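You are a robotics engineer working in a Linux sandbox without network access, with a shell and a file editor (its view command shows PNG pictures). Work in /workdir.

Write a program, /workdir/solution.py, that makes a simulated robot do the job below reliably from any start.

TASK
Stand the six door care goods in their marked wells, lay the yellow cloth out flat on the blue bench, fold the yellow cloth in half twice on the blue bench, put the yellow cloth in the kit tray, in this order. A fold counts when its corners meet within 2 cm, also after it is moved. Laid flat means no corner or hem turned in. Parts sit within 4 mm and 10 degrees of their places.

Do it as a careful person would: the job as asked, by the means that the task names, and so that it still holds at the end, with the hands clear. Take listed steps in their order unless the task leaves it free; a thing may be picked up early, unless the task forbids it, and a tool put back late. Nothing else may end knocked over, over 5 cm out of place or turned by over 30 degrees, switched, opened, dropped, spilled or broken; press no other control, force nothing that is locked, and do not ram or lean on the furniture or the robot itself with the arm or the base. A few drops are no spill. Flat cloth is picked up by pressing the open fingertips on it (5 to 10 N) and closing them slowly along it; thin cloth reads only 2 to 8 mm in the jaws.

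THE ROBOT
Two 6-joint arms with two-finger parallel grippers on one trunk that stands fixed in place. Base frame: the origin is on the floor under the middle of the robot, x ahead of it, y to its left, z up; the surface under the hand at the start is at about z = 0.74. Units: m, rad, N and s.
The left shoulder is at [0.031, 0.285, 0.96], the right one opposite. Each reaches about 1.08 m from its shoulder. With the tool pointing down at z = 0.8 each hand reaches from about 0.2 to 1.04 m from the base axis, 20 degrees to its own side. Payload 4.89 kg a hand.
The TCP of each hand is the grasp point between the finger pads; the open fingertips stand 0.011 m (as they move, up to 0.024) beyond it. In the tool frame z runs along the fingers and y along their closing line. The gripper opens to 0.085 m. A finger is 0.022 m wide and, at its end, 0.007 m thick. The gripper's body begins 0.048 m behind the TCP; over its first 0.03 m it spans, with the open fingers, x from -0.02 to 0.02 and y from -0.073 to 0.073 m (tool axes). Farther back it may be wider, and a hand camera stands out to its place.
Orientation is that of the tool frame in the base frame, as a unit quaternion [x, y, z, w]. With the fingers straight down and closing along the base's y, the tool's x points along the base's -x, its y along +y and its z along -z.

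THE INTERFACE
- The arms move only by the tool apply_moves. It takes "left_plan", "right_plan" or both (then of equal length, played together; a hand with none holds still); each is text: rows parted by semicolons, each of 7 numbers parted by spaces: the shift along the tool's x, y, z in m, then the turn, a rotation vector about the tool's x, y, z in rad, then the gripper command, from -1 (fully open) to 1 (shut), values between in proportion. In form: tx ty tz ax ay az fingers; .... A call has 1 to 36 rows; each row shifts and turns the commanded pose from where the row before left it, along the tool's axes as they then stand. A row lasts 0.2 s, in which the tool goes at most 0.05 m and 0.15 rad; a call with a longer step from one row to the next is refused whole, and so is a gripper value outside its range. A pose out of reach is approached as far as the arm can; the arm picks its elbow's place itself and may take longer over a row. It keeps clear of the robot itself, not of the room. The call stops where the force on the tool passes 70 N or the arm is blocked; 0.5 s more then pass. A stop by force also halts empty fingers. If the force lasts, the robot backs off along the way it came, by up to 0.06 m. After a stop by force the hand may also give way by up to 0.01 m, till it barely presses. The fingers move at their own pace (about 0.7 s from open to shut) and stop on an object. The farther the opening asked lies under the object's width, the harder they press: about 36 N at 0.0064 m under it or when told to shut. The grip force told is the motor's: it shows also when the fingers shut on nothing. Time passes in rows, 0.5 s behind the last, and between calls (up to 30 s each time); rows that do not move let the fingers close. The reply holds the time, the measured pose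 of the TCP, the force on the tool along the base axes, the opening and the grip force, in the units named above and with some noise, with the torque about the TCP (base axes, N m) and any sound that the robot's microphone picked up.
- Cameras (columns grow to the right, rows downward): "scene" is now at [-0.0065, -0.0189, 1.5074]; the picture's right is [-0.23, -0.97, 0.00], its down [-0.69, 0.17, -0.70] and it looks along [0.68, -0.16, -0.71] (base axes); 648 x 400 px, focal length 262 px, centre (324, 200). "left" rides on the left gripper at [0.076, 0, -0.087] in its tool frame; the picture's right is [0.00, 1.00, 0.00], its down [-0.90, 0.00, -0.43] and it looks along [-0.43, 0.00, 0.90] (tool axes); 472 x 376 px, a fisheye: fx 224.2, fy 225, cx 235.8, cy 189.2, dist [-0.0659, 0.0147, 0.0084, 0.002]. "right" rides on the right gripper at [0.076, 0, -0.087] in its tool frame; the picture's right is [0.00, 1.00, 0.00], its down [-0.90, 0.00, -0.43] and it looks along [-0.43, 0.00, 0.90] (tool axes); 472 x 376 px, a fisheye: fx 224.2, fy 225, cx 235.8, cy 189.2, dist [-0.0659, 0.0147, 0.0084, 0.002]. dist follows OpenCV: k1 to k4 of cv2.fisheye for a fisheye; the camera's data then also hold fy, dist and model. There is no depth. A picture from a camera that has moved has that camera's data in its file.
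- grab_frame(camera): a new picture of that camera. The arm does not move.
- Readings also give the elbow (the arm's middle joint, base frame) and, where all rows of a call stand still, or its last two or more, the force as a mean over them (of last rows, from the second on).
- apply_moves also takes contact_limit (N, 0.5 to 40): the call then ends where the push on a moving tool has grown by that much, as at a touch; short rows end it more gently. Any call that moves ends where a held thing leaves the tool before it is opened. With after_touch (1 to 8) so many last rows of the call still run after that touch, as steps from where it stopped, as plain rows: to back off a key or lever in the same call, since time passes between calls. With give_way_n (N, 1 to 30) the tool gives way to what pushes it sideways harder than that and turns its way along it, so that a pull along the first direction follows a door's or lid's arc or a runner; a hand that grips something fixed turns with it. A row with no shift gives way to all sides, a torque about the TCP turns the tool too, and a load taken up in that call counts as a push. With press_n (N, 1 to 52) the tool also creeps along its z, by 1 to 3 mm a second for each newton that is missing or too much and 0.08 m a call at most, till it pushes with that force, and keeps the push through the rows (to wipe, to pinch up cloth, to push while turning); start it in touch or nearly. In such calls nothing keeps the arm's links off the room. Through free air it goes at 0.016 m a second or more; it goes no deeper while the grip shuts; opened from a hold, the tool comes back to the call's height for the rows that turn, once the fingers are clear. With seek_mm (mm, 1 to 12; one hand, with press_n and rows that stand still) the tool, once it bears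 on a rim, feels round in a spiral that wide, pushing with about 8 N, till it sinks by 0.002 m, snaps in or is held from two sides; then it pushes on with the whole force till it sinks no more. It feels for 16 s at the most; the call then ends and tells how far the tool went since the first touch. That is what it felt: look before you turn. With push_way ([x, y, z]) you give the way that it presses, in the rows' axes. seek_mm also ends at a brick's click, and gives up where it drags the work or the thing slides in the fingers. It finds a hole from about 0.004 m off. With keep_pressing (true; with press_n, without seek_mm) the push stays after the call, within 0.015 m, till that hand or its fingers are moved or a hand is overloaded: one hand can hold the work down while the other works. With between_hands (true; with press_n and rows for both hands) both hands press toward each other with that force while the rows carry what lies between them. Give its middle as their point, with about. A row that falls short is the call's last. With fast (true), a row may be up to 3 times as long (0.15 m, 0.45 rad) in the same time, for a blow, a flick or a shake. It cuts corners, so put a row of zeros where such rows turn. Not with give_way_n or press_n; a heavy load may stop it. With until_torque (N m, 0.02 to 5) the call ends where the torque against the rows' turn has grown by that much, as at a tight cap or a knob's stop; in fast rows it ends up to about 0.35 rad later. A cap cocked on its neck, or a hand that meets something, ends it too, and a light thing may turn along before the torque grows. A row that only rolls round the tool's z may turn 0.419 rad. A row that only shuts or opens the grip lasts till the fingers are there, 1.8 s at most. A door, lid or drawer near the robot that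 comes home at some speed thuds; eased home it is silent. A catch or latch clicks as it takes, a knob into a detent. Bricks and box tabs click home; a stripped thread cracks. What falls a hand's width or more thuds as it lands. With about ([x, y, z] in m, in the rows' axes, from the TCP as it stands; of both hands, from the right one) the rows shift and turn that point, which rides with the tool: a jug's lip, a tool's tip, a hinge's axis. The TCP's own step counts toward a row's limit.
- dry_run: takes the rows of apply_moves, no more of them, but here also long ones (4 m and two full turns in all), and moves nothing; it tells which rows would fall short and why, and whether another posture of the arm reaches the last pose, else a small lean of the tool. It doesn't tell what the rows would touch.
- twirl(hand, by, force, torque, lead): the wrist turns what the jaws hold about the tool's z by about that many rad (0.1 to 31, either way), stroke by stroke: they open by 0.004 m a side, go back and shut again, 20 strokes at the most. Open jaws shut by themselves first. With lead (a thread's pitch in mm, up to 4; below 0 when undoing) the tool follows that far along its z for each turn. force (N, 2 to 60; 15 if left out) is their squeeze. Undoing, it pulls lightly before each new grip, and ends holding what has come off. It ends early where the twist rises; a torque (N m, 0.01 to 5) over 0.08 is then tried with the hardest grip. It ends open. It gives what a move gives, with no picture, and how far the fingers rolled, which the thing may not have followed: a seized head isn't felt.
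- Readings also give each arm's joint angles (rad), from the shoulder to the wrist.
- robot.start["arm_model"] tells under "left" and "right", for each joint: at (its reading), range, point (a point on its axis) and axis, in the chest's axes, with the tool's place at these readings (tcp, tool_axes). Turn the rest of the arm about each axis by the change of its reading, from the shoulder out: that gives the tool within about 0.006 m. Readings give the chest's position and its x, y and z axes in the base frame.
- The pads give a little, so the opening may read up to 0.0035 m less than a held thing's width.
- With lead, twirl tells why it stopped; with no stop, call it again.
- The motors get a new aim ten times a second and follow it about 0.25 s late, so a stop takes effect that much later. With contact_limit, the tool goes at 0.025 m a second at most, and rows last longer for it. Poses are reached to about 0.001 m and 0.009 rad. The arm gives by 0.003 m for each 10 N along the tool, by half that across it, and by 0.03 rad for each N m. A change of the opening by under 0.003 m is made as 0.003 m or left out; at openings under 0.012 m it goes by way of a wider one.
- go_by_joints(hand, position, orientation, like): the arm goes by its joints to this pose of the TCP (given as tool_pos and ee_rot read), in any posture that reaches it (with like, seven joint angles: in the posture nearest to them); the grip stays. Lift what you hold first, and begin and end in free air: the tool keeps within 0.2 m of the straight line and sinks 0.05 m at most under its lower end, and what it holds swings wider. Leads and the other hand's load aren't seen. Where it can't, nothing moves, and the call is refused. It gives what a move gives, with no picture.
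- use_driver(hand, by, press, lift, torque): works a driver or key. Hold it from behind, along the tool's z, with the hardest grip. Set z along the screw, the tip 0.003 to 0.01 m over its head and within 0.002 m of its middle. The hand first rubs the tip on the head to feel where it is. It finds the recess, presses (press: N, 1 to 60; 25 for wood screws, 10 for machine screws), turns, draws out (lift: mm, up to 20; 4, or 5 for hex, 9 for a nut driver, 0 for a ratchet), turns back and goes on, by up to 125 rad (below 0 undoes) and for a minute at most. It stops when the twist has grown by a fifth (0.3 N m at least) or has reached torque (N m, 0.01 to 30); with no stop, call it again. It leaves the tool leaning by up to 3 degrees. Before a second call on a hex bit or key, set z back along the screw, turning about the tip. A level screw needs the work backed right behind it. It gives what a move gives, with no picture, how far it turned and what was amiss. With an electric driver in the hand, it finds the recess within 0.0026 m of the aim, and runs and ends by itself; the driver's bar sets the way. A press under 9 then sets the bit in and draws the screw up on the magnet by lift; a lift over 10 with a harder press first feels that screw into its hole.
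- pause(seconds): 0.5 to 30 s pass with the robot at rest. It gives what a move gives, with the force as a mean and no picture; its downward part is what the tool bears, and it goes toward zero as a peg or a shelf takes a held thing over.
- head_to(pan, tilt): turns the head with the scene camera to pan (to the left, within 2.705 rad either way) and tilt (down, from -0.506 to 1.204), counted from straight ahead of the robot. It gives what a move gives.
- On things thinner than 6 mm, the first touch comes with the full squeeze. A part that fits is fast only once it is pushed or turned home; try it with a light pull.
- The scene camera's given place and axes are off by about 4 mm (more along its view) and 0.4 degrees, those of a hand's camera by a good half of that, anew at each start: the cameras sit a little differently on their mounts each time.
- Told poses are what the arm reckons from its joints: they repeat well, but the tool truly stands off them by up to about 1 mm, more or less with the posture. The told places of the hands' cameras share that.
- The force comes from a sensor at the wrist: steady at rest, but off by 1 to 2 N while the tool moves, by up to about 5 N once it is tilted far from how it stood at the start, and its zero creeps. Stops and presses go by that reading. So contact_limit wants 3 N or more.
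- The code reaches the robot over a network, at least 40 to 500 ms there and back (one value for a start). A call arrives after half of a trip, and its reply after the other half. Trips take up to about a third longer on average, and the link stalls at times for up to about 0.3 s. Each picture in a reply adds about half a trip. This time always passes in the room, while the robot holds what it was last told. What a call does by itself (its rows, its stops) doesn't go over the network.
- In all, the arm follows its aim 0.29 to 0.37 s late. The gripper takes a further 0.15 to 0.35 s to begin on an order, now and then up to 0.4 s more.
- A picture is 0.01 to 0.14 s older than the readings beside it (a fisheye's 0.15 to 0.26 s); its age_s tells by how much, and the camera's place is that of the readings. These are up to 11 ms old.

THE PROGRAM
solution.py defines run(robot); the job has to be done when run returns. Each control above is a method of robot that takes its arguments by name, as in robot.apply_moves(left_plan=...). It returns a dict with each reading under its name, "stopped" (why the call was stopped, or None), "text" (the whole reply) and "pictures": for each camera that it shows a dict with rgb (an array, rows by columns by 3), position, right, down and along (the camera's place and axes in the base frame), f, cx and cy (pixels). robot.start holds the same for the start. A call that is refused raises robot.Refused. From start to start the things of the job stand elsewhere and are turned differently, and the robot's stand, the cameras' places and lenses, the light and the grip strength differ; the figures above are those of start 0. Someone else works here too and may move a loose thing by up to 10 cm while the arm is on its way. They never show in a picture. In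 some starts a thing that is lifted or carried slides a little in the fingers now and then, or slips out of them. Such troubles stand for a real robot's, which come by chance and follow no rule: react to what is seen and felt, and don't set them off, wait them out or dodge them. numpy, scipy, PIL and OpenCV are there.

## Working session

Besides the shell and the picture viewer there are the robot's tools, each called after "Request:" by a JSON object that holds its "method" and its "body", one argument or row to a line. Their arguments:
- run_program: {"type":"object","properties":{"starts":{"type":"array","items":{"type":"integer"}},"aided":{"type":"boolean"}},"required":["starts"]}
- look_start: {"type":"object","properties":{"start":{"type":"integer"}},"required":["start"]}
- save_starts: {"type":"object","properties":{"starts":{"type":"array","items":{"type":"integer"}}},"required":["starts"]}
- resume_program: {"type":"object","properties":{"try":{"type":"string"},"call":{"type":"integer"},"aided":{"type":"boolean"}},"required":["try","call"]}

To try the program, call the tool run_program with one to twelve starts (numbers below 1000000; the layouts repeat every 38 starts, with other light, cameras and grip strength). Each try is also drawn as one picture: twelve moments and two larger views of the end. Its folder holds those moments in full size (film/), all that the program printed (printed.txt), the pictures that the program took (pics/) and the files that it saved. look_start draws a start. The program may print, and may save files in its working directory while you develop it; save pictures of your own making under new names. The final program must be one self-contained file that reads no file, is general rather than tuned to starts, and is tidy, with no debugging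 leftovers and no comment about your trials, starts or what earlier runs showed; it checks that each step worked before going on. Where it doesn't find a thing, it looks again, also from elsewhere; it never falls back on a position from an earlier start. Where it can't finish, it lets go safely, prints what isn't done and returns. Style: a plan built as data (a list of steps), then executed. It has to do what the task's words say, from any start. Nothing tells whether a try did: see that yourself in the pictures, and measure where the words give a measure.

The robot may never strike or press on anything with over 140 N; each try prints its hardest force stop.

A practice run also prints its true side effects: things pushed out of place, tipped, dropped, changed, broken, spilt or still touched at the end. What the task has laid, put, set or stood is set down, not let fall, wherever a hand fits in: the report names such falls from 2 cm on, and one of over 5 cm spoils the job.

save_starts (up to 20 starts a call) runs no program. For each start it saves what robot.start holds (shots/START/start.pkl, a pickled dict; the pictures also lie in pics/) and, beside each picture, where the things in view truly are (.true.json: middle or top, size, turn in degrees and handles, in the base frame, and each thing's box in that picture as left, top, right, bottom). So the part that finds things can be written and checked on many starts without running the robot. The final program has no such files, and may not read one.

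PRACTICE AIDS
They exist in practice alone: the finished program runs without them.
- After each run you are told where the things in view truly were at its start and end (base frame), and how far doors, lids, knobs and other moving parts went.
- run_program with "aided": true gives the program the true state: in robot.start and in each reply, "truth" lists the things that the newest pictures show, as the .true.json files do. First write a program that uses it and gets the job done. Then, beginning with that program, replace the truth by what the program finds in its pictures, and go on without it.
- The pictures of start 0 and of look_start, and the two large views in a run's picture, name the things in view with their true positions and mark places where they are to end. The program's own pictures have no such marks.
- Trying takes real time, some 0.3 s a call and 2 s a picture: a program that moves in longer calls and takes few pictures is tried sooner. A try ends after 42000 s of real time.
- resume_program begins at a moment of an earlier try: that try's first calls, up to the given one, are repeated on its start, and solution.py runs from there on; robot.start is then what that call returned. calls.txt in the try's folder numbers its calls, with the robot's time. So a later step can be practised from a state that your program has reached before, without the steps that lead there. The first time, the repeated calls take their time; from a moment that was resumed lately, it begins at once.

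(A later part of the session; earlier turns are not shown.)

```bash
cd /workdir && cat src/d_cloth.py
```

```text
CLOTH_SIDE = 0.292
LANE = -0.09
FRONT = 0.59
SIDEWAYS = 1.15


class Outline:
    """The cloth's silhouette on a level plane."""
    STEP = 0.001

    def __init__(self, view, z, window=(0.53, 1.09, -0.66, 0.40)):
        points = grid(*window, z, self.STEP)
        r, g, b = np.moveaxis(cv2.GaussianBlur(view.sample(points), (0, 0), 1.0), -1, 0)
        core = ndimage.binary_opening((2 * g - r - b > 0.17 * g + 4) & (r > 1.25 * b), iterations=2)
        labels, count = ndimage.label(ndimage.binary_closing(core, iterations=4))
        if not count:
            raise Trouble("the cloth is not in view")
        core = labels == 1 + np.argmax(np.bincount(labels.ravel())[1:])
        inner, outer = ndimage.binary_erosion(core, iterations=3), ~ndimage.binary_dilation(core, iterations=8)
        tint = (r + g) / 2 - b
        halfway = sum(tint[tuple(ndimage.distance_transform_edt(~zone, return_distances=False, return_indices=True))]
                      for zone in (inner, outer)) / 2
        mask = ndimage.binary_fill_holes(ndimage.binary_dilation(inner, iterations=8, mask=tint > halfway))
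        self.inside = points[mask][:, :2]
        if len(self.inside) < 300:
            raise Trouble("the cloth is not in view")
        self.area = len(self.inside) * self.STEP ** 2 / CLOTH_SIDE ** 2
        self.middle = self.inside.mean(0)
        rim = max(cv2.findContours(mask.astype(np.uint8), cv2.RETR_EXTERNAL, cv2.CHAIN_APPROX_NONE)[0], key=len)[:, 0]
        self.rim = points[rim[:, 1], rim[:, 0], :2]
        self.fit_sides()

    def fit_sides(self):
        """Corners run near left, far left, far right, near right; side k goes from corner k to the next."""
        self.tips = np.array([self.rim[np.argmax(self.rim @ way)] for way in ((-1, 1), (1, 1), (1, -1), (-1, -1))])
        lines, self.waves = [], []
        for k in range(4):
            a, b = self.tips[k], self.tips[(k + 1) % 4]
            along = (self.rim - a) @ (b - a) / max((b - a) @ (b - a), 1e-9)
            out = across(unit(b - a + 1e-9))
            edge = self.rim[(abs(along - 0.5) < 0.42) & ((self.rim - self.middle) @ out > 0)]
            edge = edge if len(edge) > 5 else np.array([a, b])
            line = cv2.fitLine(np.float32(edge * 1000), cv2.DIST_HUBER, 2, 0.01, 0.01).ravel().astype(float)
            normal = across(line[:2])
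            lines.append((normal, normal @ line[2:] / 1000))
            self.waves.append(np.abs(edge @ normal - lines[-1][1]).max())
        self.corners = np.array([np.linalg.lstsq([lines[k - 1][0], lines[k][0]], [lines[k - 1][1], lines[k][1]], rcond=None)[0]
                                 for k in range(4)])
        self.lengths = np.linalg.norm(np.roll(self.corners, -1, 0) - self.corners, axis=1)
        self.blunt = np.array([np.linalg.norm(self.rim - c, axis=1).min() for c in self.corners])

    def lies_flat(self):
        return self.area > 0.985 and self.lengths.min() > CLOTH_SIDE - 0.008 and self.blunt.max() < 0.011

    def is_heap(self):
        return self.area < 0.42 or np.linalg.norm(self.tips[0] - self.tips[3]) < 0.15

    def has_side_turned_in(self):
        return self.lengths[[0, 2]].min() > CLOTH_SIDE - 0.025 and self.lengths[[1, 3]].max() < CLOTH_SIDE - 0.015

    def near_corners(self):
        """Left and right. A flat cloth's are placed by its whole square, a sharp one by its sides, a ragged one by its tip."""
        if self.lies_flat():
            a, b, c, d = self.corners
            half = unit(a + b - c - d + across(b + c - a - d)) * CLOTH_SIDE / 2
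            return [self.corners.mean(0) + across(half) + s * half for s in (1, -1)]
        return [self.corners[k] if np.linalg.norm(self.corners[k] - self.tips[k]) < 0.006 else self.tips[k] for k in (0, 3)]

    def near_lobes(self):
        """The two tips of a heap's end that faces the robot, the left one first."""
        end = self.inside[self.inside[:, 0] < self.inside[:, 0].min() + 0.06].mean(0)
        way = unit(end - self.middle - 0.01 * X[:2])
        rim = self.rim[self.rim @ way > (self.rim @ way).max() - 0.05]
        return [rim[np.argmax(rim @ (way - s * across(way)))] for s in (1, -1)], way


def check_grip(rig, layers=1):
    if min(rig.width(h) for h in HANDS) < (0.0006 if layers == 1 else 0.0017):
        raise Trouble("a hand has missed the cloth or a layer of it")


class Pair:
    """Both hands side by side. xy is the middle between the fingertips, span runs from there to the left ones.

    height counts from the bench, lean points the fingers ahead, splay leans each wrist away from the other,
    turn swings the whole pair to the left, and alike puts both cameras on the left instead of outside.
    """

    def __init__(self, rig, left, right, **state):
        self.rig = rig
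        span = (np.asarray(left) - right) / 2
        self.state = dict(xy=np.asarray(left) - span, span=span, height=0.13, lean=0.0, splay=(0.0, 0.0),
                          turn=0.0, alike=False, gap=0.0) | state

    @staticmethod
    def pose(hand, xy, span, height, lean, splay, turn, alike, gap):
        line = at(heading(np.clip(np.arctan2(span[1], span[0]), 1.15, np.pi - 1.15) + turn))
        out = SIDE[hand] * line
        tilt = Rot.from_rotvec(-lean * line) * Rot.from_rotvec(np.cross(Z, out) * splay[hand == "right"])
        camera = line if alike else out
        R = tilt.as_matrix() @ np.column_stack([camera, np.cross(camera, Z), -Z])
        tips = at(xy, BENCH + height) + SIDE[hand] * Rot.from_euler("z", turn).apply(at(span))
        return tips - R[:, 2] * tip_reach(gap), R, gap

    def go(self, *stations, **options):
        ways = {h: [] for h in HANDS}
        for station in stations:
            self.state.update(station)
            for h in HANDS:
                ways[h].append(self.pose(h, **self.state))
        return self.rig.move(ways, **options)

    def follow(self, y, *stations, **options):
        """Stations given as (x, height, lean)."""
        self.go(*[dict(xy=(x, y), height=height, lean=lean) for x, height, lean in stations], **options)

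    def set_gap(self, gap):
        self.rig.set_gap(HANDS, gap)
        self.state["gap"] = gap

    def squared(self, slack=0.001):
        """The span that the hands have now, turned along y."""
        left, right = (p + R[:, 2] * tip_reach(0) for p, R in (self.rig.pose(h) for h in HANDS))
        return Y[:2] * (np.linalg.norm((left - right)[:2]) / 2 - slack)

    def pinch(self):
        """Presses the open fingertips on the cloth and closes them slowly."""
        self.go(dict(height=0.05), dict(height=0.01))
        self.rig.hold_still(HANDS, 4, press_n=7)
        self.rig.hold_still(HANDS, 4, gap=0.0, press_n=7)
        self.state["gap"] = 0.0
        for hand in HANDS:
            if self.rig.now[hand + "_grasp_force"] < 12:
                self.rig.set_gap([hand], self.rig.width(hand) + 0.004)
                self.rig.set_gap([hand], 0.0)
        check_grip(self.rig)

    def drag(self, left, right):
        """Presses the shut fingertips on the cloth and slides them to these places."""
        self.go(dict(gap=0.0), dict(height=0.03))
        self.go(dict(height=0.002), speed=0.1)
        self.rig.hold_still(HANDS, 3, press_n=4)
        self.rig.move({h: [(self.rig.aim[h][0] + at(goal - self.state["xy"] - SIDE[h] * self.state["span"]),)]
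                       for h, goal in zip(HANDS, (left, right))}, speed=0.06, press_n=4)
        self.go(dict(xy=(left + right) / 2, span=(left - right) / 2, height=0.05))

    def scoop(self):
        """Lifts the hem that overhangs the bench with the lower fingers and shuts the jaws on it."""
        y, face = self.state["xy"][1], FRONT - 0.0025 - 0.011 * np.sin(max(self.state["splay"]))

        def lower_tip(back, height, gap=0.048):
            return dict(xy=(face - back + gap / 2 * np.cos(SIDEWAYS), y), height=height + gap / 2 * np.sin(SIDEWAYS),
                        gap=gap, lean=SIDEWAYS)

        self.go(dict(xy=(FRONT - 0.03, y), height=0.13, lean=0.5, gap=0.048), lower_tip(0.04, 0.05), lower_tip(0.04, -0.021))
        for sweep in (0.0035, 0.007, 0.009):
            self.go(lower_tip(0.02, -0.021), lower_tip(0, -0.021), speed=0.1)
            self.go(lower_tip(0, -0.012), lower_tip(sweep, 0.004), speed=0.05)
            self.go(lower_tip(sweep, 0.004, 0.014), rows=6)
            self.set_gap(0.0)
            if max(self.rig.width(h) for h in HANDS) < 0.0065 or sweep > 0.008:
                break
            self.set_gap(0.048)

    def stretch(self):
        """Pulls the held edge taut."""
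        self.go(dict(span=(CLOTH_SIDE / 2 + 0.04) * Y[:2]), contact_limit=3)
        check_grip(self.rig)
        span = self.squared(0.003)
        self.state.update(span=span, splay=(0, 0) if span[1] > 0.1 else (0.25, 0.25))

    def let_go(self, gap=0.012, distance=0.05):
        """Opens a little and draws the fingers off the cloth."""
        self.set_gap(max(gap, *(self.rig.width(h) + 0.008 for h in HANDS)))
        self.rig.move({h: [(self.rig.aim[h][0] - distance * self.rig.aim[h][1][:, 2],)] for h in HANDS}, speed=0.12)
        self.set_gap(0.04)
        self.rig.move({h: [(self.rig.aim[h][0] + 0.05 * Z,)] for h in HANDS})

    def part(self, xy):
        self.go(dict(xy=xy, height=0.18, span=0.14 * Y[:2], lean=0.0, splay=(0, 0), turn=0.0))


def survey(rig, z=BENCH + 0.001, xy=(0.76, LANE), height=0.29):
    rig.move({"left": [(np.array([0.60, 0.18, 0.96]), upright(-np.pi / 2), 0.05)],
              "right": [(at(xy, BENCH + height), upright(np.pi / 2), OPEN)]})
    cloth = Outline(rig.look("right"), z)
    if DEV: show(cloth)
    return cloth


OVER_THE_EDGE = (0.565, 0.33, 0), (0.565, 0.20, 0), (0.70, 0.08, 0)


def pinch_and_draw(pair):
    """Pinches the cloth, pulls the pinches apart and draws the cloth over the bench's front edge."""
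    pair.pinch()
    pair.go(dict(height=0.08), dict(xy=(0.68, LANE), height=0.33, span=pair.squared()), dict(turn=0.0))
    pair.stretch()
    pair.follow(LANE, *OVER_THE_EDGE, (0.87, 0.04, 0.15), (0.87, 0.02, 0.15), speed=0.2)
    pair.let_go(0.03)


def open_heap(rig, cloth, inset):
    """Takes a heap by its two nearest tips."""
    above = np.clip(cloth.middle + [-0.04, 0.04], (0.62, -0.3), (0.82, 0.0))
    tips, way = survey(rig, BENCH + 0.012, above, 0.24).near_lobes()
    spots = [tip - inset * unit(way - 0.5 * s * across(way)) for tip, s in zip(tips, (1, -1))]
    pair = Pair(rig, *spots, splay=(0.35, 0.35), gap=0.045)
    span = pair.state["span"]
    pair.go(dict(span=span + 0.07 * Y[:2]), dict(span=span))
    pinch_and_draw(pair)


def draw_by_side(rig, cloth):
    """Takes the cloth by its right side, so that hems turned in at the sides come to lie near and far."""
    far, near = cloth.corners[2:]
    line = unit(near - far)
    spots = near - 0.022 * line - 0.028 * across(line), far + 0.022 * line - 0.028 * across(line)
    pair = Pair(rig, *spots, turn=np.pi / 2, alike=True, gap=0.045)
    pair.state["span"] = -across(pair.state["span"])
    pair.go(dict(xy=(0.72, LANE), height=0.2, turn=0.0), dict(xy=np.mean(spots, 0), height=0.13, turn=np.pi / 2))
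    pinch_and_draw(pair)


def take_near_edge(rig, cloth, overhang, layers=1, alike=False):
    """Drags the near edge out over the bench's front edge and takes it there by its ends."""
    left, right = cloth.near_corners()
    half, line = np.linalg.norm(left - right) / 2, unit(left - right)
    inward, splay = -across(line) * (overhang + 0.016), 0.22 * (half < 0.105)
    pair = Pair(rig, left + inward - 0.018 * line, right + inward + 0.018 * line, splay=(splay, splay))
    y = np.clip(pair.state["xy"][1], lane(half) - 0.015, lane(half) + 0.015)
    pair.drag(*[np.array([FRONT + 0.014, y + s * (half - 0.018)]) for s in (1, -1)])
    if DEV: DEV("gdrag")
    pair.state.update(span=(half - 0.015) * Y[:2], alike=alike)
    pair.scoop()
    pair.bite = pair.state["xy"][0] - FRONT + overhang - 0.002
    if DEV: print("BITE", pair.bite, pair.state["xy"][0]); DEV("gbit")
    check_grip(rig, layers)
    return pair


def lane(half):
    """Where a cloth of this half width is worked on."""
    return LANE + max(0, CLOTH_SIDE / 2 - half) / 2


def hang(pair, y):
    pair.follow(y, (0.60, 0.09, 0.9), (0.70, 0.33, 0.0))
    check_grip(pair.rig)


def draw_out(rig, cloth):
    """Hangs the cloth by its near corners and draws it back on to the bench over the front edge."""
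    pair = take_near_edge(rig, cloth, 0.013)
    hang(pair, LANE)
    if pair.state["span"][1] < CLOTH_SIDE / 2 - 0.018:
        pair.stretch()
    pair.follow(LANE, *OVER_THE_EDGE, (0.855, 0.07, 0.0), (0.875, 0.03, 0.05), speed=0.18)
    check_grip(rig)
    pair.set_gap(max(0.016, *(rig.width(h) + 0.008 for h in HANDS)))
    pair.follow(LANE, (0.908, 0.018, 0.25), speed=0.08)
    pair.go(dict(gap=0.04, height=0.04), dict(xy=(0.86, LANE), height=0.12))


def fold_over(pair):
    """Draws the hanging cloth just on to the bench, then lays the held hem back on the other one."""
    rig, span, hem = pair.rig, pair.state["span"][1], FRONT + 0.014
    y = lane(span + 0.015)
    hang(pair, y)
    pair.follow(y, *OVER_THE_EDGE, (hem + 0.2, 0.055, 0), speed=0.18)
    pair.follow(y, (hem + CLOTH_SIDE - pair.bite - 0.015, 0.05, 0), speed=0.1)
    pair.follow(y, (hem + 0.216, 0.10, 0.2), (hem + 0.146, 0.12, 0.45), (hem + 0.05, 0.06, 1.05), speed=0.12)
    check_grip(rig)
    below = []
    for hand, corner in zip(HANDS, (0, 3)):
        due = np.array([hem, y + SIDE[hand] * (span + 0.015)])
        tip = Outline(rig.look(hand), BENCH, (hem - 0.03, hem + 0.08, due[1] - 0.05, due[1] + 0.05)).tips[corner]
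        if DEV: print("BELOW", tip, "due", due)
        below.append(due + np.clip(tip - due, -0.025, 0.025))
    goal = np.mean(below, 0) + pair.bite * X[:2]
    pair.go(dict(xy=goal + [0.015, 0], height=0.032, lean=1.1, span=unit(below[0] - below[1]) * span),
            dict(xy=goal, height=0.021), speed=0.08)
    pair.let_go()
    pair.part((0.6, LANE))


def first_fold(rig, cloth):
    fold_over(take_near_edge(rig, cloth, 0.017))


def turn_lengthwise(rig, cloth):
    """Lifts the once folded cloth by its paired corners and lays it down with a short side along the front edge."""
    pair = take_near_edge(rig, cloth, 0.02, layers=2, alike=True)
    x, y = FRONT + pair.state["span"][1] + 0.02, LANE - 0.016
    pair.follow(pair.state["xy"][1], (0.60, 0.07, 0.9), (0.68, 0.18, 0.45), speed=0.18)
    pair.go(*[dict(xy=(x, y + 0.05 * k), turn=k * np.pi / 6) for k in (1, 2, 3)])
    check_grip(rig)
    pair.go(*[dict(xy=(x, y + back), height=height, lean=lean)
              for back, height, lean in ((0.15, 0.14, 0.45), (0.11, 0.115, 0.45), (0.05, 0.065, 0.5), (0, 0.018, 0.6))], speed=0.12)
    check_grip(rig)
    pair.let_go(0.014, 0.04)
    pair.go(dict(height=0.18, lean=0.3), dict(xy=(0.68, LANE), turn=0.0, lean=0.0))


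def second_fold(rig, cloth):
    fold_over(take_near_edge(rig, cloth, 0.019, layers=2))


def stow(rig, cloth, bay):
    pair = take_near_edge(rig, cloth, 0.021, layers=4)
    y = pair.state["xy"][1]
    pair.go(dict(xy=(0.60, y), height=0.07, lean=0.9), dict(xy=(0.68, y), height=0.2, lean=0.6, splay=(0.38, 0.02)), speed=0.15)
    x, y = bay
    pair.follow(y, (x + 0.02, 0.2, 0.6), (x + 0.08, 0.18, 0.6), speed=0.15)
    pair.follow(y, (x + 0.08, 0.155, 0.6), (x + 0.04, 0.115, 0.6), (x - 0.024, 0.05, 0.6), (x - 0.054, 0.022, 0.6), speed=0.13)
    check_grip(rig)
    pair.let_go(0.018, 0.06)
    pair.go(dict(xy=(0.66, -0.2), height=0.18, span=0.12 * Y[:2], lean=0.3, splay=(0.1, 0)))


def put_cloth_down(rig):
    """After a mishap: a cloth that hangs is drawn out on to the bench, one that lies is let go."""
    tips = [p + R[:, 2] * tip_reach(rig.gap[h]) for h in HANDS for p, R in [rig.pose(h)]]
    pair = Pair(rig, tips[0][:2], tips[1][:2], splay=(0.3, 0.3))
    if any(rig.gap[h] == 0 and rig.width(h) > 0.0006 and tip[2] > BENCH + 0.08 for h, tip in zip(HANDS, tips)):
        pair.go(dict(xy=(0.70, LANE), height=0.33, span=np.clip(pair.squared(), 0, 0.14)))
        pair.follow(LANE, *OVER_THE_EDGE, (0.87, 0.02, 0.15))
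    pair.let_go(0.03)
```

```bash
cd /workdir && cat dev/debug.py dev/exp16.py
```

```text
# ---- debugging layer ----
import pickle, time, traceback
LOG = open("log.txt", "w", buffering=1)
def print(*a):
    LOG.write(" ".join(str(x) for x in a) + "\n")
np.set_printoptions(precision=4, suppress=True, linewidth=200)
TAG = ["look"]; COUNT = [0]; TRUTH = [None]
_play = Rig.play
def play(self, tracks, options):
    t = time.time()
    try:
        return _play(self, tracks, options)
    finally:
        extra = {k: v for k, v in self.now.items() if ("reach" in k or k == "stopped" or "sound" in k or "heard" in k) and v}
        print(f"  t={self.now['t']:.1f}", *[f"{h[0]} {self.pose(h)[0]} e{np.linalg.norm(self.pose(h)[0] - tracks[h][-1][0]) * 1000:.1f} w={self.width(h):.4f} g={self.now[h + '_grasp_force']} F={self.now[h + '_force']}" for h in tracks], options or "", str(extra)[:260] if extra else "", f"({time.time() - t:.0f}s)")
Rig.play = play
_look = Rig.look
class Tap:
    def __init__(self, robot): self.robot = robot
    def __getattr__(self, k): return getattr(self.robot, k)
    def grab_frame(self, camera):
        r = self.robot.grab_frame(camera=camera)
        TRUTH[0] = r.get("truth"); COUNT[0] += 1
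        pickle.dump(dict(r["pictures"][camera], truth=TRUTH[0], now={k: v for k, v in RIG[0].now.items() if k not in ("pictures", "arm_model")}), open(f"d{COUNT[0]:03d}_{TAG[0]}_{camera}.pkl", "wb"))
        for c in TRUTH[0] or []:
            if c["name"] == "yellow cloth":
                print("CLOTH", TAG[0], c["own_corners"], c["top_z"], c["lies_open"])
        return r
RIG = [None]
_init = Rig.__init__
def init(self, robot):
    RIG[0] = self
    _init(self, Tap(robot))
    for h in HANDS:
        w = self.now[h + "_grip_width"]
        self.gap[h] = OPEN if w > 0.08 else 0.0 if w < 0.01 else w
Rig.__init__ = init
def tag(t):
    TAG[0] = t
    print("==", t)
def slide(rig, y0, y1):
    R = upright(np.pi / 2)
    rig.move({"right": [(np.array([0.6635, y0, 0.87]), R, 0.03), (np.array([0.6635, y0, 0.777]),)]})
    rig.set_gap(["right"], 0.0)
    rig.move({"right": [(np.array([0.6635, y1, 0.777]),)]}, speed=0.06)
    rig.set_gap(["right"], 0.03)
    rig.move({"right": [(np.array([0.6635, y1, 0.87]),)]})
def DEV(t):
    old = TAG[0]; TAG[0] = t
    for cam in DEVCAMS: RIG[0].look(cam)
    TAG[0] = old
DEVCAMS = ["right"]
def show(c):
    print("OUTLINE area", round(c.area, 3), "len", c.lengths, "blunt", c.blunt, "waves", np.array(c.waves), "corners", np.round(c.corners, 3).tolist())
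    return c
DEVCAMS = ["scene"]
def twice(rig, name, step, *view):
    for attempt in range(2):
        tag(name); c = survey(rig, *view)
        if name == "fold1t" and c.area > 0.56: raise Trouble("fold came open")
        tag({"fold1": "gturn", "fold1t": "gf2", "fold2": "gstow"}[name])
        try:
            return step(rig, c)
        except Trouble as e:
            print("TROUBLE", e); put_cloth_down(rig)
    raise Trouble("twice")
def run(robot):
    rig = Rig(robot)
    robot.head_to(pan=-0.1, tilt=0.65)
    try:
        slide(rig, -0.33, -0.43)
        heaps = 0
        for n in range(7):
            tag(f"r{n}" if n else "heap"); c = survey(rig)
            if c.lies_flat() or n == 6 or n == 5 and c.area > 0.95: break
            try:
                tag(f"g{n}")
                if c.is_heap():
                    heaps += 1; open_heap(rig, c, 0.014 + 0.007 * heaps)
                elif c.has_side_turned_in():
                    print("SIDE"); draw_by_side(rig, c)
                else:
                    draw_out(rig, c)
            except Trouble as e:
                print("TROUBLE", e); put_cloth_down(rig)
        if c.area < 0.9: raise Trouble("not flat")
        tag("gf1"); first_fold(rig, c)
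        twice(rig, "fold1", turn_lengthwise, 0.743, (0.66, LANE))
        twice(rig, "fold1t", second_fold, 0.743, (0.66, LANE))
        slide(rig, -0.427, -0.327)
        twice(rig, "fold2", lambda rig, c: stow(rig, c, (0.762, -0.33)), 0.744, (0.61, LANE + 0.04), 0.2)
        tag("end"); survey(rig, 0.756, (0.76, -0.33), 0.2)
    except Trouble as e:
        print("FAILED", e); tag("gfail"); rig.look("scene")
    except Exception:
        print(traceback.format_exc())
```

Request:
{"method": "run_program", "body": {
  "starts": [2,13,21,27,1,3,6,7,9,11,14,16],
  "aided": true
}}

```text
start 2: the program ran to its end; ended at 372 s after 167 calls; force stops 0; side effects: none; picture: runs/020_start2/film.png
truly, at the start (base frame, m): white wax stick middle [0.797, 0.242, 0.767], turned -97.0 degrees; beige wax stick middle [0.739, 0.277, 0.767], turned 25.0 degrees; red wax stick middle [0.671, 0.471, 0.767], turned -143.0 degrees; brown wax stick middle [0.745, 0.168, 0.767], turned -6.0 degrees; door oil bottle middle [0.844, 0.196, 0.78], turned -95.0 degrees; green wax tin middle [0.771, 0.427, 0.757], turned 77.0 degrees; yellow cloth middle [0.795, -0.069, 0.755], its own corners [[0.709, -0.049, 0.741], [0.695, -0.117, 0.749], [0.876, -0.064, 0.741], [0.849, 0.038, 0.748]], 32% lying open; blue bench top [0.84, -0.08, 0.74], turned -90.0 degrees; kit tray top [0.762, -0.33, 0.746], turned -90.0 degrees; kit tray middle [0.795, -0.33, 0.755], turned -90.0 degrees
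truly, at the end (base frame, m): beige wax stick middle [0.739, 0.277, 0.767], turned 25.0 degrees; red wax stick middle [0.671, 0.471, 0.767], turned -143.0 degrees; brown wax stick middle [0.745, 0.168, 0.767], turned -6.0 degrees; door oil bottle middle [0.844, 0.196, 0.78], turned -95.0 degrees; green wax tin middle [0.771, 0.427, 0.757], turned 77.0 degrees; yellow cloth middle [0.752, -0.334, 0.752], its own corners [[0.684, -0.399, 0.759], [0.688, -0.391, 0.755], [0.688, -0.398, 0.747], [0.685, -0.396, 0.76]], 24% lying open; blue bench top [0.84, -0.08, 0.74], turned -90.0 degrees; kit tray top [0.762, -0.332, 0.746], turned -91.0 degrees; kit tray middle [0.795, -0.332, 0.755], turned -91.0 degrees; care kit leaflet middle [0.99, 0.298, 0.873], turned -89.0 degrees

start 13: the program ran to its end; ended at 298 s after 146 calls; force stops 0; side effects: none; picture: runs/020_start13/film.png
truly, at the start (base frame, m): white wax stick middle [0.761, 0.402, 0.767], turned 139.0 degrees; beige wax stick middle [0.81, 0.428, 0.767], turned 87.0 degrees; red wax stick middle [0.682, 0.432, 0.767], turned 37.0 degrees; brown wax stick middle [0.777, 0.187, 0.767], turned -73.0 degrees; door oil bottle middle [0.68, 0.171, 0.78], turned -125.0 degrees; green wax tin middle [0.81, 0.283, 0.757], turned -81.0 degrees; yellow cloth middle [0.832, -0.074, 0.758], its own corners [[0.752, -0.033, 0.741], [0.743, -0.12, 0.75], [0.918, -0.076, 0.741], [0.824, -0.001, 0.741]], 26% lying open; blue bench top [0.84, -0.08, 0.74], turned -90.0 degrees; kit tray top [0.762, -0.33, 0.746], turned -90.0 degrees; kit tray middle [0.795, -0.33, 0.755], turned -90.0 degrees
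truly, at the end (base frame, m): white wax stick middle [0.761, 0.402, 0.767], turned 139.0 degrees; beige wax stick middle [0.81, 0.428, 0.767], turned 87.0 degrees; red wax stick middle [0.682, 0.432, 0.767], turned 37.0 degrees; brown wax stick middle [0.777, 0.187, 0.767], turned -73.0 degrees; door oil bottle middle [0.68, 0.171, 0.78], turned -125.0 degrees; green wax tin middle [0.81, 0.283, 0.757], turned -81.0 degrees; yellow cloth middle [0.745, -0.336, 0.752], its own corners [[0.685, -0.404, 0.758], [0.668, -0.395, 0.757], [0.685, -0.399, 0.754], [0.685, -0.402, 0.757]], 25% lying open; blue bench top [0.84, -0.08, 0.74], turned -90.0 degrees; kit tray top [0.763, -0.331, 0.746], turned -90.0 degrees; kit tray middle [0.796, -0.331, 0.755], turned -90.0 degrees; care kit leaflet middle [0.988, 0.305, 0.873], turned -89.0 degrees

start 21: the program ran to its end; ended at 295 s after 147 calls; force stops 0; side effects: none; picture: runs/020_start21/film.png
truly, at the start (base frame, m): white wax stick middle [0.797, 0.252, 0.767], turned -62.0 degrees; beige wax stick middle [0.763, 0.301, 0.767], turned 130.0 degrees; red wax stick middle [0.709, 0.142, 0.767], turned 124.0 degrees; brown wax stick middle [0.818, 0.4, 0.767], turned -175.0 degrees; door oil bottle middle [0.663, 0.226, 0.78], turned 128.0 degrees; green wax tin middle [0.833, 0.324, 0.757], turned 124.0 degrees; yellow cloth middle [0.898, -0.076, 0.756], its own corners [[0.82, 0.005, 0.741], [0.789, -0.06, 0.75], [0.973, -0.118, 0.741], [0.972, -0.004, 0.747]], 32% lying open; blue bench top [0.84, -0.08, 0.74], turned -90.0 degrees; kit tray top [0.762, -0.33, 0.746], turned -90.0 degrees; kit tray middle [0.795, -0.33, 0.755], turned -90.0 degrees
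truly, at the end (base frame, m): beige wax stick middle [0.763, 0.301, 0.767], turned 130.0 degrees; red wax stick middle [0.709, 0.142, 0.767], turned 124.0 degrees; brown wax stick middle [0.818, 0.4, 0.767], turned -175.0 degrees; door oil bottle middle [0.663, 0.226, 0.78], turned 128.0 degrees; green wax tin middle [0.833, 0.324, 0.757], turned 124.0 degrees; yellow cloth middle [0.748, -0.332, 0.75], its own corners [[0.689, -0.402, 0.75], [0.667, -0.39, 0.747], [0.688, -0.395, 0.748], [0.686, -0.401, 0.748]], 27% lying open; blue bench top [0.84, -0.08, 0.74], turned -90.0 degrees; kit tray top [0.763, -0.332, 0.746], turned -91.0 degrees; kit tray middle [0.796, -0.333, 0.755], turned -91.0 degrees; care kit leaflet middle [0.991, 0.288, 0.873], turned -91.0 degrees

start 27: the program ran to its end; ended at 299 s after 146 calls; force stops 0; side effects: none; picture: runs/020_start27/film.png
truly, at the start (base frame, m): white wax stick middle [0.811, 0.25, 0.767], turned -149.0 degrees; beige wax stick middle [0.669, 0.294, 0.767], turned -56.0 degrees; red wax stick middle [0.661, 0.146, 0.767], turned -128.0 degrees; brown wax stick middle [0.736, 0.448, 0.767], turned -40.0 degrees; door oil bottle middle [0.822, 0.178, 0.78], turned 3.0 degrees; green wax tin middle [0.727, 0.149, 0.757], turned -30.0 degrees; yellow cloth middle [0.847, -0.071, 0.757], its own corners [[0.784, 0.017, 0.741], [0.748, -0.043, 0.748], [0.925, -0.131, 0.742], [0.91, -0.011, 0.741]], 30% lying open; blue bench top [0.84, -0.08, 0.74], turned -90.0 degrees; kit tray top [0.762, -0.33, 0.746], turned -90.0 degrees; care kit leaflet middle [0.985, 0.299, 0.873], turned -91.0 degrees; kit tray middle [0.795, -0.33, 0.755], turned -90.0 degrees
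truly, at the end (base frame, m): beige wax stick middle [0.669, 0.294, 0.767], turned -56.0 degrees; red wax stick middle [0.661, 0.146, 0.767], turned -128.0 degrees; brown wax stick middle [0.736, 0.448, 0.767], turned -40.0 degrees; door oil bottle middle [0.822, 0.178, 0.78], turned 3.0 degrees; green wax tin middle [0.727, 0.149, 0.757], turned -30.0 degrees; yellow cloth middle [0.757, -0.333, 0.749], its own corners [[0.684, -0.396, 0.749], [0.687, -0.398, 0.747], [0.684, -0.398, 0.748], [0.684, -0.396, 0.748]], 25% lying open; blue bench top [0.84, -0.08, 0.74], turned -90.0 degrees; kit tray top [0.763, -0.331, 0.746], turned -91.0 degrees; kit tray middle [0.796, -0.331, 0.755], turned -91.0 degrees; care kit leaflet middle [0.985, 0.299, 0.873], turned -91.0 degrees

start 1: the program ran to its end; ended at 215 s after 116 calls; force stops 0; side effects: none; picture: runs/020_start1/film.png
truly, at the start (base frame, m): white wax stick middle [0.657, 0.097, 0.767], turned 109.0 degrees; beige wax stick middle [0.803, 0.364, 0.767], turned -48.0 degrees; red wax stick middle [0.764, 0.333, 0.767], turned 7.0 degrees; brown wax stick middle [0.771, 0.116, 0.767], turned -96.0 degrees; door oil bottle middle [0.666, 0.403, 0.78], turned 154.0 degrees; green wax tin middle [0.81, 0.231, 0.757], turned 30.0 degrees; yellow cloth middle [0.868, -0.049, 0.76], its own corners [[0.805, -0.012, 0.741], [0.778, -0.068, 0.75], [0.967, -0.058, 0.743], [0.924, 0.032, 0.748]], 24% lying open; blue bench top [0.84, -0.08, 0.74], turned -90.0 degrees; kit tray top [0.762, -0.33, 0.746], turned -90.0 degrees; kit tray middle [0.795, -0.33, 0.755], turned -90.0 degrees
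truly, at the end (base frame, m): white wax stick middle [0.657, 0.097, 0.767], turned 109.0 degrees; beige wax stick middle [0.803, 0.364, 0.767], turned -48.0 degrees; red wax stick middle [0.764, 0.333, 0.767], turned 7.0 degrees; brown wax stick middle [0.771, 0.116, 0.767], turned -96.0 degrees; door oil bottle middle [0.666, 0.403, 0.78], turned 154.0 degrees; green wax tin middle [0.81, 0.231, 0.757], turned 30.0 degrees; yellow cloth middle [0.71, -0.092, 0.743], its own corners [[0.743, 0.042, 0.742], [0.773, -0.203, 0.768], [0.585, -0.247, 0.741], [0.577, 0.047, 0.738]], 75% lying open; blue bench top [0.84, -0.08, 0.74], turned -90.0 degrees; kit tray top [0.763, -0.427, 0.746], turned -89.0 degrees; care kit leaflet middle [0.987, 0.3, 0.873], turned -90.0 degrees; kit tray middle [0.796, -0.427, 0.755], turned -89.0 degrees

start 3: the program ran to its end; ended at 251 s after 125 calls; force stops 0; side effects: none; picture: runs/020_start3/film.png
truly, at the start (base frame, m): white wax stick middle [0.753, 0.373, 0.767], turned 31.0 degrees; beige wax stick middle [0.704, 0.142, 0.767], turned -77.0 degrees; red wax stick middle [0.811, 0.284, 0.767], turned -136.0 degrees; brown wax stick middle [0.76, 0.188, 0.767], turned 13.0 degrees; door oil bottle middle [0.796, 0.063, 0.78], turned 169.0 degrees; green wax tin middle [0.638, 0.333, 0.757], turned -1.0 degrees; yellow cloth middle [0.826, -0.051, 0.757], its own corners [[0.76, 0.028, 0.741], [0.723, -0.044, 0.75], [0.907, -0.117, 0.741], [0.86, 0.028, 0.748]], 30% lying open; blue bench top [0.84, -0.08, 0.74], turned -90.0 degrees; kit tray top [0.762, -0.33, 0.746], turned -90.0 degrees; care kit leaflet middle [0.989, 0.293, 0.873], turned -89.0 degrees
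truly, at the end (base frame, m): beige wax stick middle [0.704, 0.142, 0.767], turned -77.0 degrees; red wax stick middle [0.811, 0.284, 0.767], turned -136.0 degrees; brown wax stick middle [0.76, 0.188, 0.767], turned 13.0 degrees; door oil bottle middle [0.795, 0.067, 0.78], turned -179.0 degrees; yellow cloth middle [0.622, -0.095, 0.734], its own corners [[0.587, 0.042, 0.683], [0.586, -0.246, 0.714], [0.574, -0.247, 0.715], [0.584, 0.042, 0.689]], 41% lying open; blue bench top [0.84, -0.08, 0.74], turned -90.0 degrees; kit tray top [0.762, -0.428, 0.746], turned -89.0 degrees; kit tray middle [0.795, -0.427, 0.755], turned -89.0 degrees

start 6: the program ran to its end; ended at 325 s after 145 calls; force stops 0; side effects: none; picture: runs/020_start6/film.png
truly, at the start (base frame, m): white wax stick middle [0.641, 0.253, 0.767], turned -125.0 degrees; beige wax stick middle [0.845, 0.302, 0.767], turned 173.0 degrees; red wax stick middle [0.698, 0.157, 0.767], turned -52.0 degrees; brown wax stick middle [0.732, 0.301, 0.767], turned 48.0 degrees; door oil bottle middle [0.84, 0.136, 0.78], turned -47.0 degrees; green wax tin middle [0.806, 0.383, 0.757], turned -6.0 degrees; yellow cloth middle [0.776, -0.054, 0.757], its own corners [[0.72, 0.011, 0.741], [0.675, -0.03, 0.755], [0.845, -0.099, 0.741], [0.847, 0.01, 0.741]], 30% lying open; blue bench top [0.84, -0.08, 0.74], turned -90.0 degrees; kit tray top [0.762, -0.33, 0.746], turned -90.0 degrees; kit tray middle [0.795, -0.33, 0.755], turned -90.0 degrees; care kit leaflet middle [0.987, 0.295, 0.873], turned -89.0 degrees
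truly, at the end (base frame, m): white wax stick middle [0.641, 0.253, 0.767], turned -125.0 degrees; beige wax stick middle [0.845, 0.302, 0.767], turned 173.0 degrees; red wax stick middle [0.698, 0.157, 0.767], turned -52.0 degrees; brown wax stick middle [0.732, 0.301, 0.767], turned 48.0 degrees; door oil bottle middle [0.84, 0.136, 0.78], turned -47.0 degrees; green wax tin middle [0.806, 0.383, 0.757], turned -6.0 degrees; yellow cloth middle [0.76, -0.33, 0.749], its own corners [[0.69, -0.399, 0.749], [0.694, -0.398, 0.747], [0.688, -0.397, 0.747], [0.687, -0.396, 0.748]], 26% lying open; blue bench top [0.84, -0.08, 0.74], turned -90.0 degrees; kit tray top [0.763, -0.33, 0.746], turned -91.0 degrees; kit tray middle [0.796, -0.331, 0.755], turned -91.0 degrees; care kit leaflet middle [0.987, 0.295, 0.873], turned -89.0 degrees

start 7: the program ran to its end; ended at 320 s after 148 calls; force stops 0; side effects: none; picture: runs/020_start7/film.png
truly, at the start (base frame, m): white wax stick middle [0.768, 0.113, 0.767], turned -114.0 degrees; beige wax stick middle [0.675, 0.37, 0.767], turned 87.0 degrees; red wax stick middle [0.655, 0.121, 0.767], turned -24.0 degrees; brown wax stick middle [0.783, 0.411, 0.767], turned -86.0 degrees; door oil bottle middle [0.628, 0.305, 0.78], turned -171.0 degrees; green wax tin middle [0.812, 0.268, 0.757], turned 61.0 degrees; yellow cloth middle [0.806, -0.082, 0.757], its own corners [[0.749, -0.001, 0.741], [0.704, -0.057, 0.76], [0.869, -0.135, 0.741], [0.896, -0.017, 0.741]], 33% lying open; blue bench top [0.84, -0.08, 0.74], turned -90.0 degrees; kit tray top [0.762, -0.33, 0.746], turned -90.0 degrees; kit tray middle [0.795, -0.33, 0.755], turned -90.0 degrees; care kit leaflet middle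 [0.987, 0.3, 0.873], turned -90.0 degrees
truly, at the end (base frame, m): white wax stick middle [0.768, 0.113, 0.767], turned -114.0 degrees; beige wax stick middle [0.675, 0.37, 0.767], turned 87.0 degrees; red wax stick middle [0.655, 0.121, 0.767], turned -24.0 degrees; brown wax stick middle [0.783, 0.411, 0.767], turned -86.0 degrees; door oil bottle middle [0.628, 0.305, 0.78], turned -171.0 degrees; yellow cloth middle [0.785, -0.321, 0.76], its own corners [[0.689, -0.411, 0.751], [0.73, -0.283, 0.747], [0.685, -0.251, 0.747], [0.798, -0.333, 0.762]], 26% lying open; blue bench top [0.84, -0.08, 0.74], turned -90.0 degrees; kit tray top [0.763, -0.332, 0.746], turned -91.0 degrees; kit tray middle [0.796, -0.332, 0.755], turned -91.0 degrees; care kit leaflet middle [0.987, 0.3, 0.873], turned -90.0 degrees

start 9: the program ran to its end; ended at 321 s after 166 calls; force stops 0; side effects: none; picture: runs/020_start9/film.png
truly, at the start (base frame, m): white wax stick middle [0.795, 0.071, 0.767], turned -113.0 degrees; beige wax stick middle [0.855, 0.363, 0.767], turned -17.0 degrees; red wax stick middle [0.63, 0.454, 0.767], turned -72.0 degrees; brown wax stick middle [0.673, 0.136, 0.767], turned -60.0 degrees; door oil bottle middle [0.832, 0.285, 0.78], turned 96.0 degrees; green wax tin middle [0.785, 0.392, 0.757], turned 31.0 degrees; yellow cloth middle [0.886, -0.052, 0.755], its own corners [[0.821, -0.018, 0.741], [0.792, -0.089, 0.749], [0.977, -0.053, 0.741], [0.882, 0.028, 0.741]], 27% lying open; blue bench top [0.84, -0.08, 0.74], turned -90.0 degrees; kit tray top [0.762, -0.33, 0.746], turned -90.0 degrees; kit tray middle [0.795, -0.33, 0.755], turned -90.0 degrees; care kit leaflet middle [0.987, 0.3, 0.873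], turned -90.0 degrees
truly, at the end (base frame, m): white wax stick middle [0.795, 0.071, 0.767], turned -113.0 degrees; beige wax stick middle [0.855, 0.363, 0.767], turned -17.0 degrees; red wax stick middle [0.63, 0.454, 0.767], turned -72.0 degrees; brown wax stick middle [0.673, 0.136, 0.767], turned -60.0 degrees; green wax tin middle [0.785, 0.392, 0.757], turned 31.0 degrees; yellow cloth middle [0.751, -0.335, 0.749], its own corners [[0.68, -0.394, 0.753], [0.678, -0.398, 0.751], [0.677, -0.4, 0.753], [0.678, -0.396, 0.753]], 25% lying open; blue bench top [0.84, -0.08, 0.74], turned -90.0 degrees; kit tray top [0.762, -0.332, 0.746], turned -91.0 degrees; kit tray middle [0.795, -0.333, 0.755], turned -91.0 degrees; care kit leaflet middle [0.987, 0.3, 0.873], turned -90.0 degrees

start 11: the program ran to its end; ended at 303 s after 148 calls; force stops 0; side effects: none; picture: runs/020_start11/film.png
truly, at the start (base frame, m): white wax stick middle [0.66, 0.121, 0.767], turned -135.0 degrees; beige wax stick middle [0.697, 0.197, 0.767], turned -128.0 degrees; red wax stick middle [0.792, 0.43, 0.767], turned 72.0 degrees; brown wax stick middle [0.838, 0.355, 0.767], turned -16.0 degrees; door oil bottle middle [0.659, 0.425, 0.78], turned -109.0 degrees; green wax tin middle [0.783, 0.369, 0.757], turned -44.0 degrees; yellow cloth middle [0.788, -0.048, 0.756], its own corners [[0.709, -0.005, 0.741], [0.685, -0.076, 0.748], [0.878, -0.073, 0.741], [0.882, 0.028, 0.741]], 31% lying open; blue bench top [0.84, -0.08, 0.74], turned -90.0 degrees; kit tray top [0.762, -0.33, 0.746], turned -90.0 degrees; kit tray middle [0.795, -0.33, 0.755], turned -90.0 degrees; care kit leaflet middle [0.987, 0.3, 0.873], turned -90.0 degrees
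truly, at the end (base frame, m): white wax stick middle [0.66, 0.121, 0.767], turned -135.0 degrees; beige wax stick middle [0.697, 0.197, 0.767], turned -128.0 degrees; red wax stick middle [0.792, 0.43, 0.767], turned 72.0 degrees; brown wax stick middle [0.838, 0.355, 0.767], turned -16.0 degrees; door oil bottle middle [0.659, 0.425, 0.78], turned -109.0 degrees; green wax tin middle [0.783, 0.369, 0.757], turned -44.0 degrees; yellow cloth middle [0.759, -0.337, 0.749], its own corners [[0.683, -0.399, 0.75], [0.689, -0.406, 0.747], [0.686, -0.403, 0.748], [0.685, -0.4, 0.748]], 26% lying open; blue bench top [0.84, -0.08, 0.74], turned -90.0 degrees; kit tray top [0.763, -0.331, 0.746], turned -91.0 degrees; kit tray middle [0.796, -0.332, 0.755], turned -91.0 degrees; care kit leaflet middle [0.987, 0.3, 0.873], turned -90.0 degrees

start 14: the program ran to its end; ended at 285 s after 146 calls; force stops 0; side effects: none; picture: runs/020_start14/film.png
truly, at the start (base frame, m): white wax stick middle [0.734, 0.342, 0.767], turned 137.0 degrees; beige wax stick middle [0.632, 0.123, 0.767], turned -149.0 degrees; red wax stick middle [0.858, 0.394, 0.767], turned -150.0 degrees; brown wax stick middle [0.67, 0.282, 0.767], turned 32.0 degrees; door oil bottle middle [0.739, 0.265, 0.78], turned 9.0 degrees; green wax tin middle [0.74, 0.439, 0.757], turned 16.0 degrees; yellow cloth middle [0.779, -0.078, 0.758], its own corners [[0.709, -0.018, 0.741], [0.684, -0.1, 0.754], [0.861, -0.094, 0.741], [0.807, 0.011, 0.741]], 25% lying open; blue bench top [0.84, -0.08, 0.74], turned -90.0 degrees; kit tray top [0.762, -0.33, 0.746], turned -90.0 degrees; care kit leaflet middle [0.987, 0.3, 0.873], turned -90.0 degrees; kit tray middle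 [0.795, -0.33, 0.755], turned -90.0 degrees
truly, at the end (base frame, m): white wax stick middle [0.734, 0.342, 0.767], turned 137.0 degrees; beige wax stick middle [0.632, 0.123, 0.767], turned -149.0 degrees; red wax stick middle [0.858, 0.394, 0.767], turned -150.0 degrees; brown wax stick middle [0.67, 0.282, 0.767], turned 32.0 degrees; door oil bottle middle [0.739, 0.265, 0.78], turned 9.0 degrees; green wax tin middle [0.74, 0.439, 0.757], turned 16.0 degrees; yellow cloth middle [0.751, -0.331, 0.75], its own corners [[0.683, -0.396, 0.755], [0.675, -0.397, 0.747], [0.684, -0.397, 0.753], [0.683, -0.395, 0.753]], 25% lying open; blue bench top [0.84, -0.08, 0.74], turned -90.0 degrees; kit tray top [0.762, -0.33, 0.746], turned -90.0 degrees; kit tray middle [0.795, -0.33, 0.755], turned -90.0 degrees; care kit leaflet middle [0.987, 0.3, 0.873], turned -90.0 degrees

start 16: the program ran to its end; ended at 268 s after 131 calls; force stops 0; side effects: none; picture: runs/020_start16/film.png
truly, at the start (base frame, m): white wax stick middle [0.664, 0.343, 0.767], turned -47.0 degrees; beige wax stick middle [0.708, 0.249, 0.767], turned 68.0 degrees; red wax stick middle [0.838, 0.191, 0.767], turned 94.0 degrees; brown wax stick middle [0.778, 0.343, 0.767], turned 52.0 degrees; door oil bottle middle [0.775, 0.113, 0.78], turned 47.0 degrees; green wax tin middle [0.796, 0.287, 0.757], turned -140.0 degrees; yellow cloth middle [0.788, -0.059, 0.757], its own corners [[0.7, -0.024, 0.741], [0.696, -0.1, 0.749], [0.872, -0.07, 0.741], [0.806, 0.038, 0.741]], 28% lying open; kit tray top [0.762, -0.33, 0.746], turned -90.0 degrees; kit tray middle [0.795, -0.33, 0.755], turned -90.0 degrees
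truly, at the end (base frame, m): beige wax stick middle [0.708, 0.249, 0.767], turned 68.0 degrees; red wax stick middle [0.838, 0.191, 0.767], turned 94.0 degrees; door oil bottle middle [0.775, 0.113, 0.78], turned 47.0 degrees; green wax tin middle [0.796, 0.287, 0.757], turned -140.0 degrees; yellow cloth middle [0.617, -0.089, 0.733], its own corners [[0.594, 0.051, 0.699], [0.583, -0.228, 0.69], [0.58, -0.229, 0.691], [0.578, 0.058, 0.712]], 37% lying open; blue bench top [0.84, -0.08, 0.74], turned -90.0 degrees; kit tray top [0.762, -0.428, 0.746], turned -89.0 degrees; kit tray middle [0.795, -0.427, 0.755], turned -89.0 degrees
```

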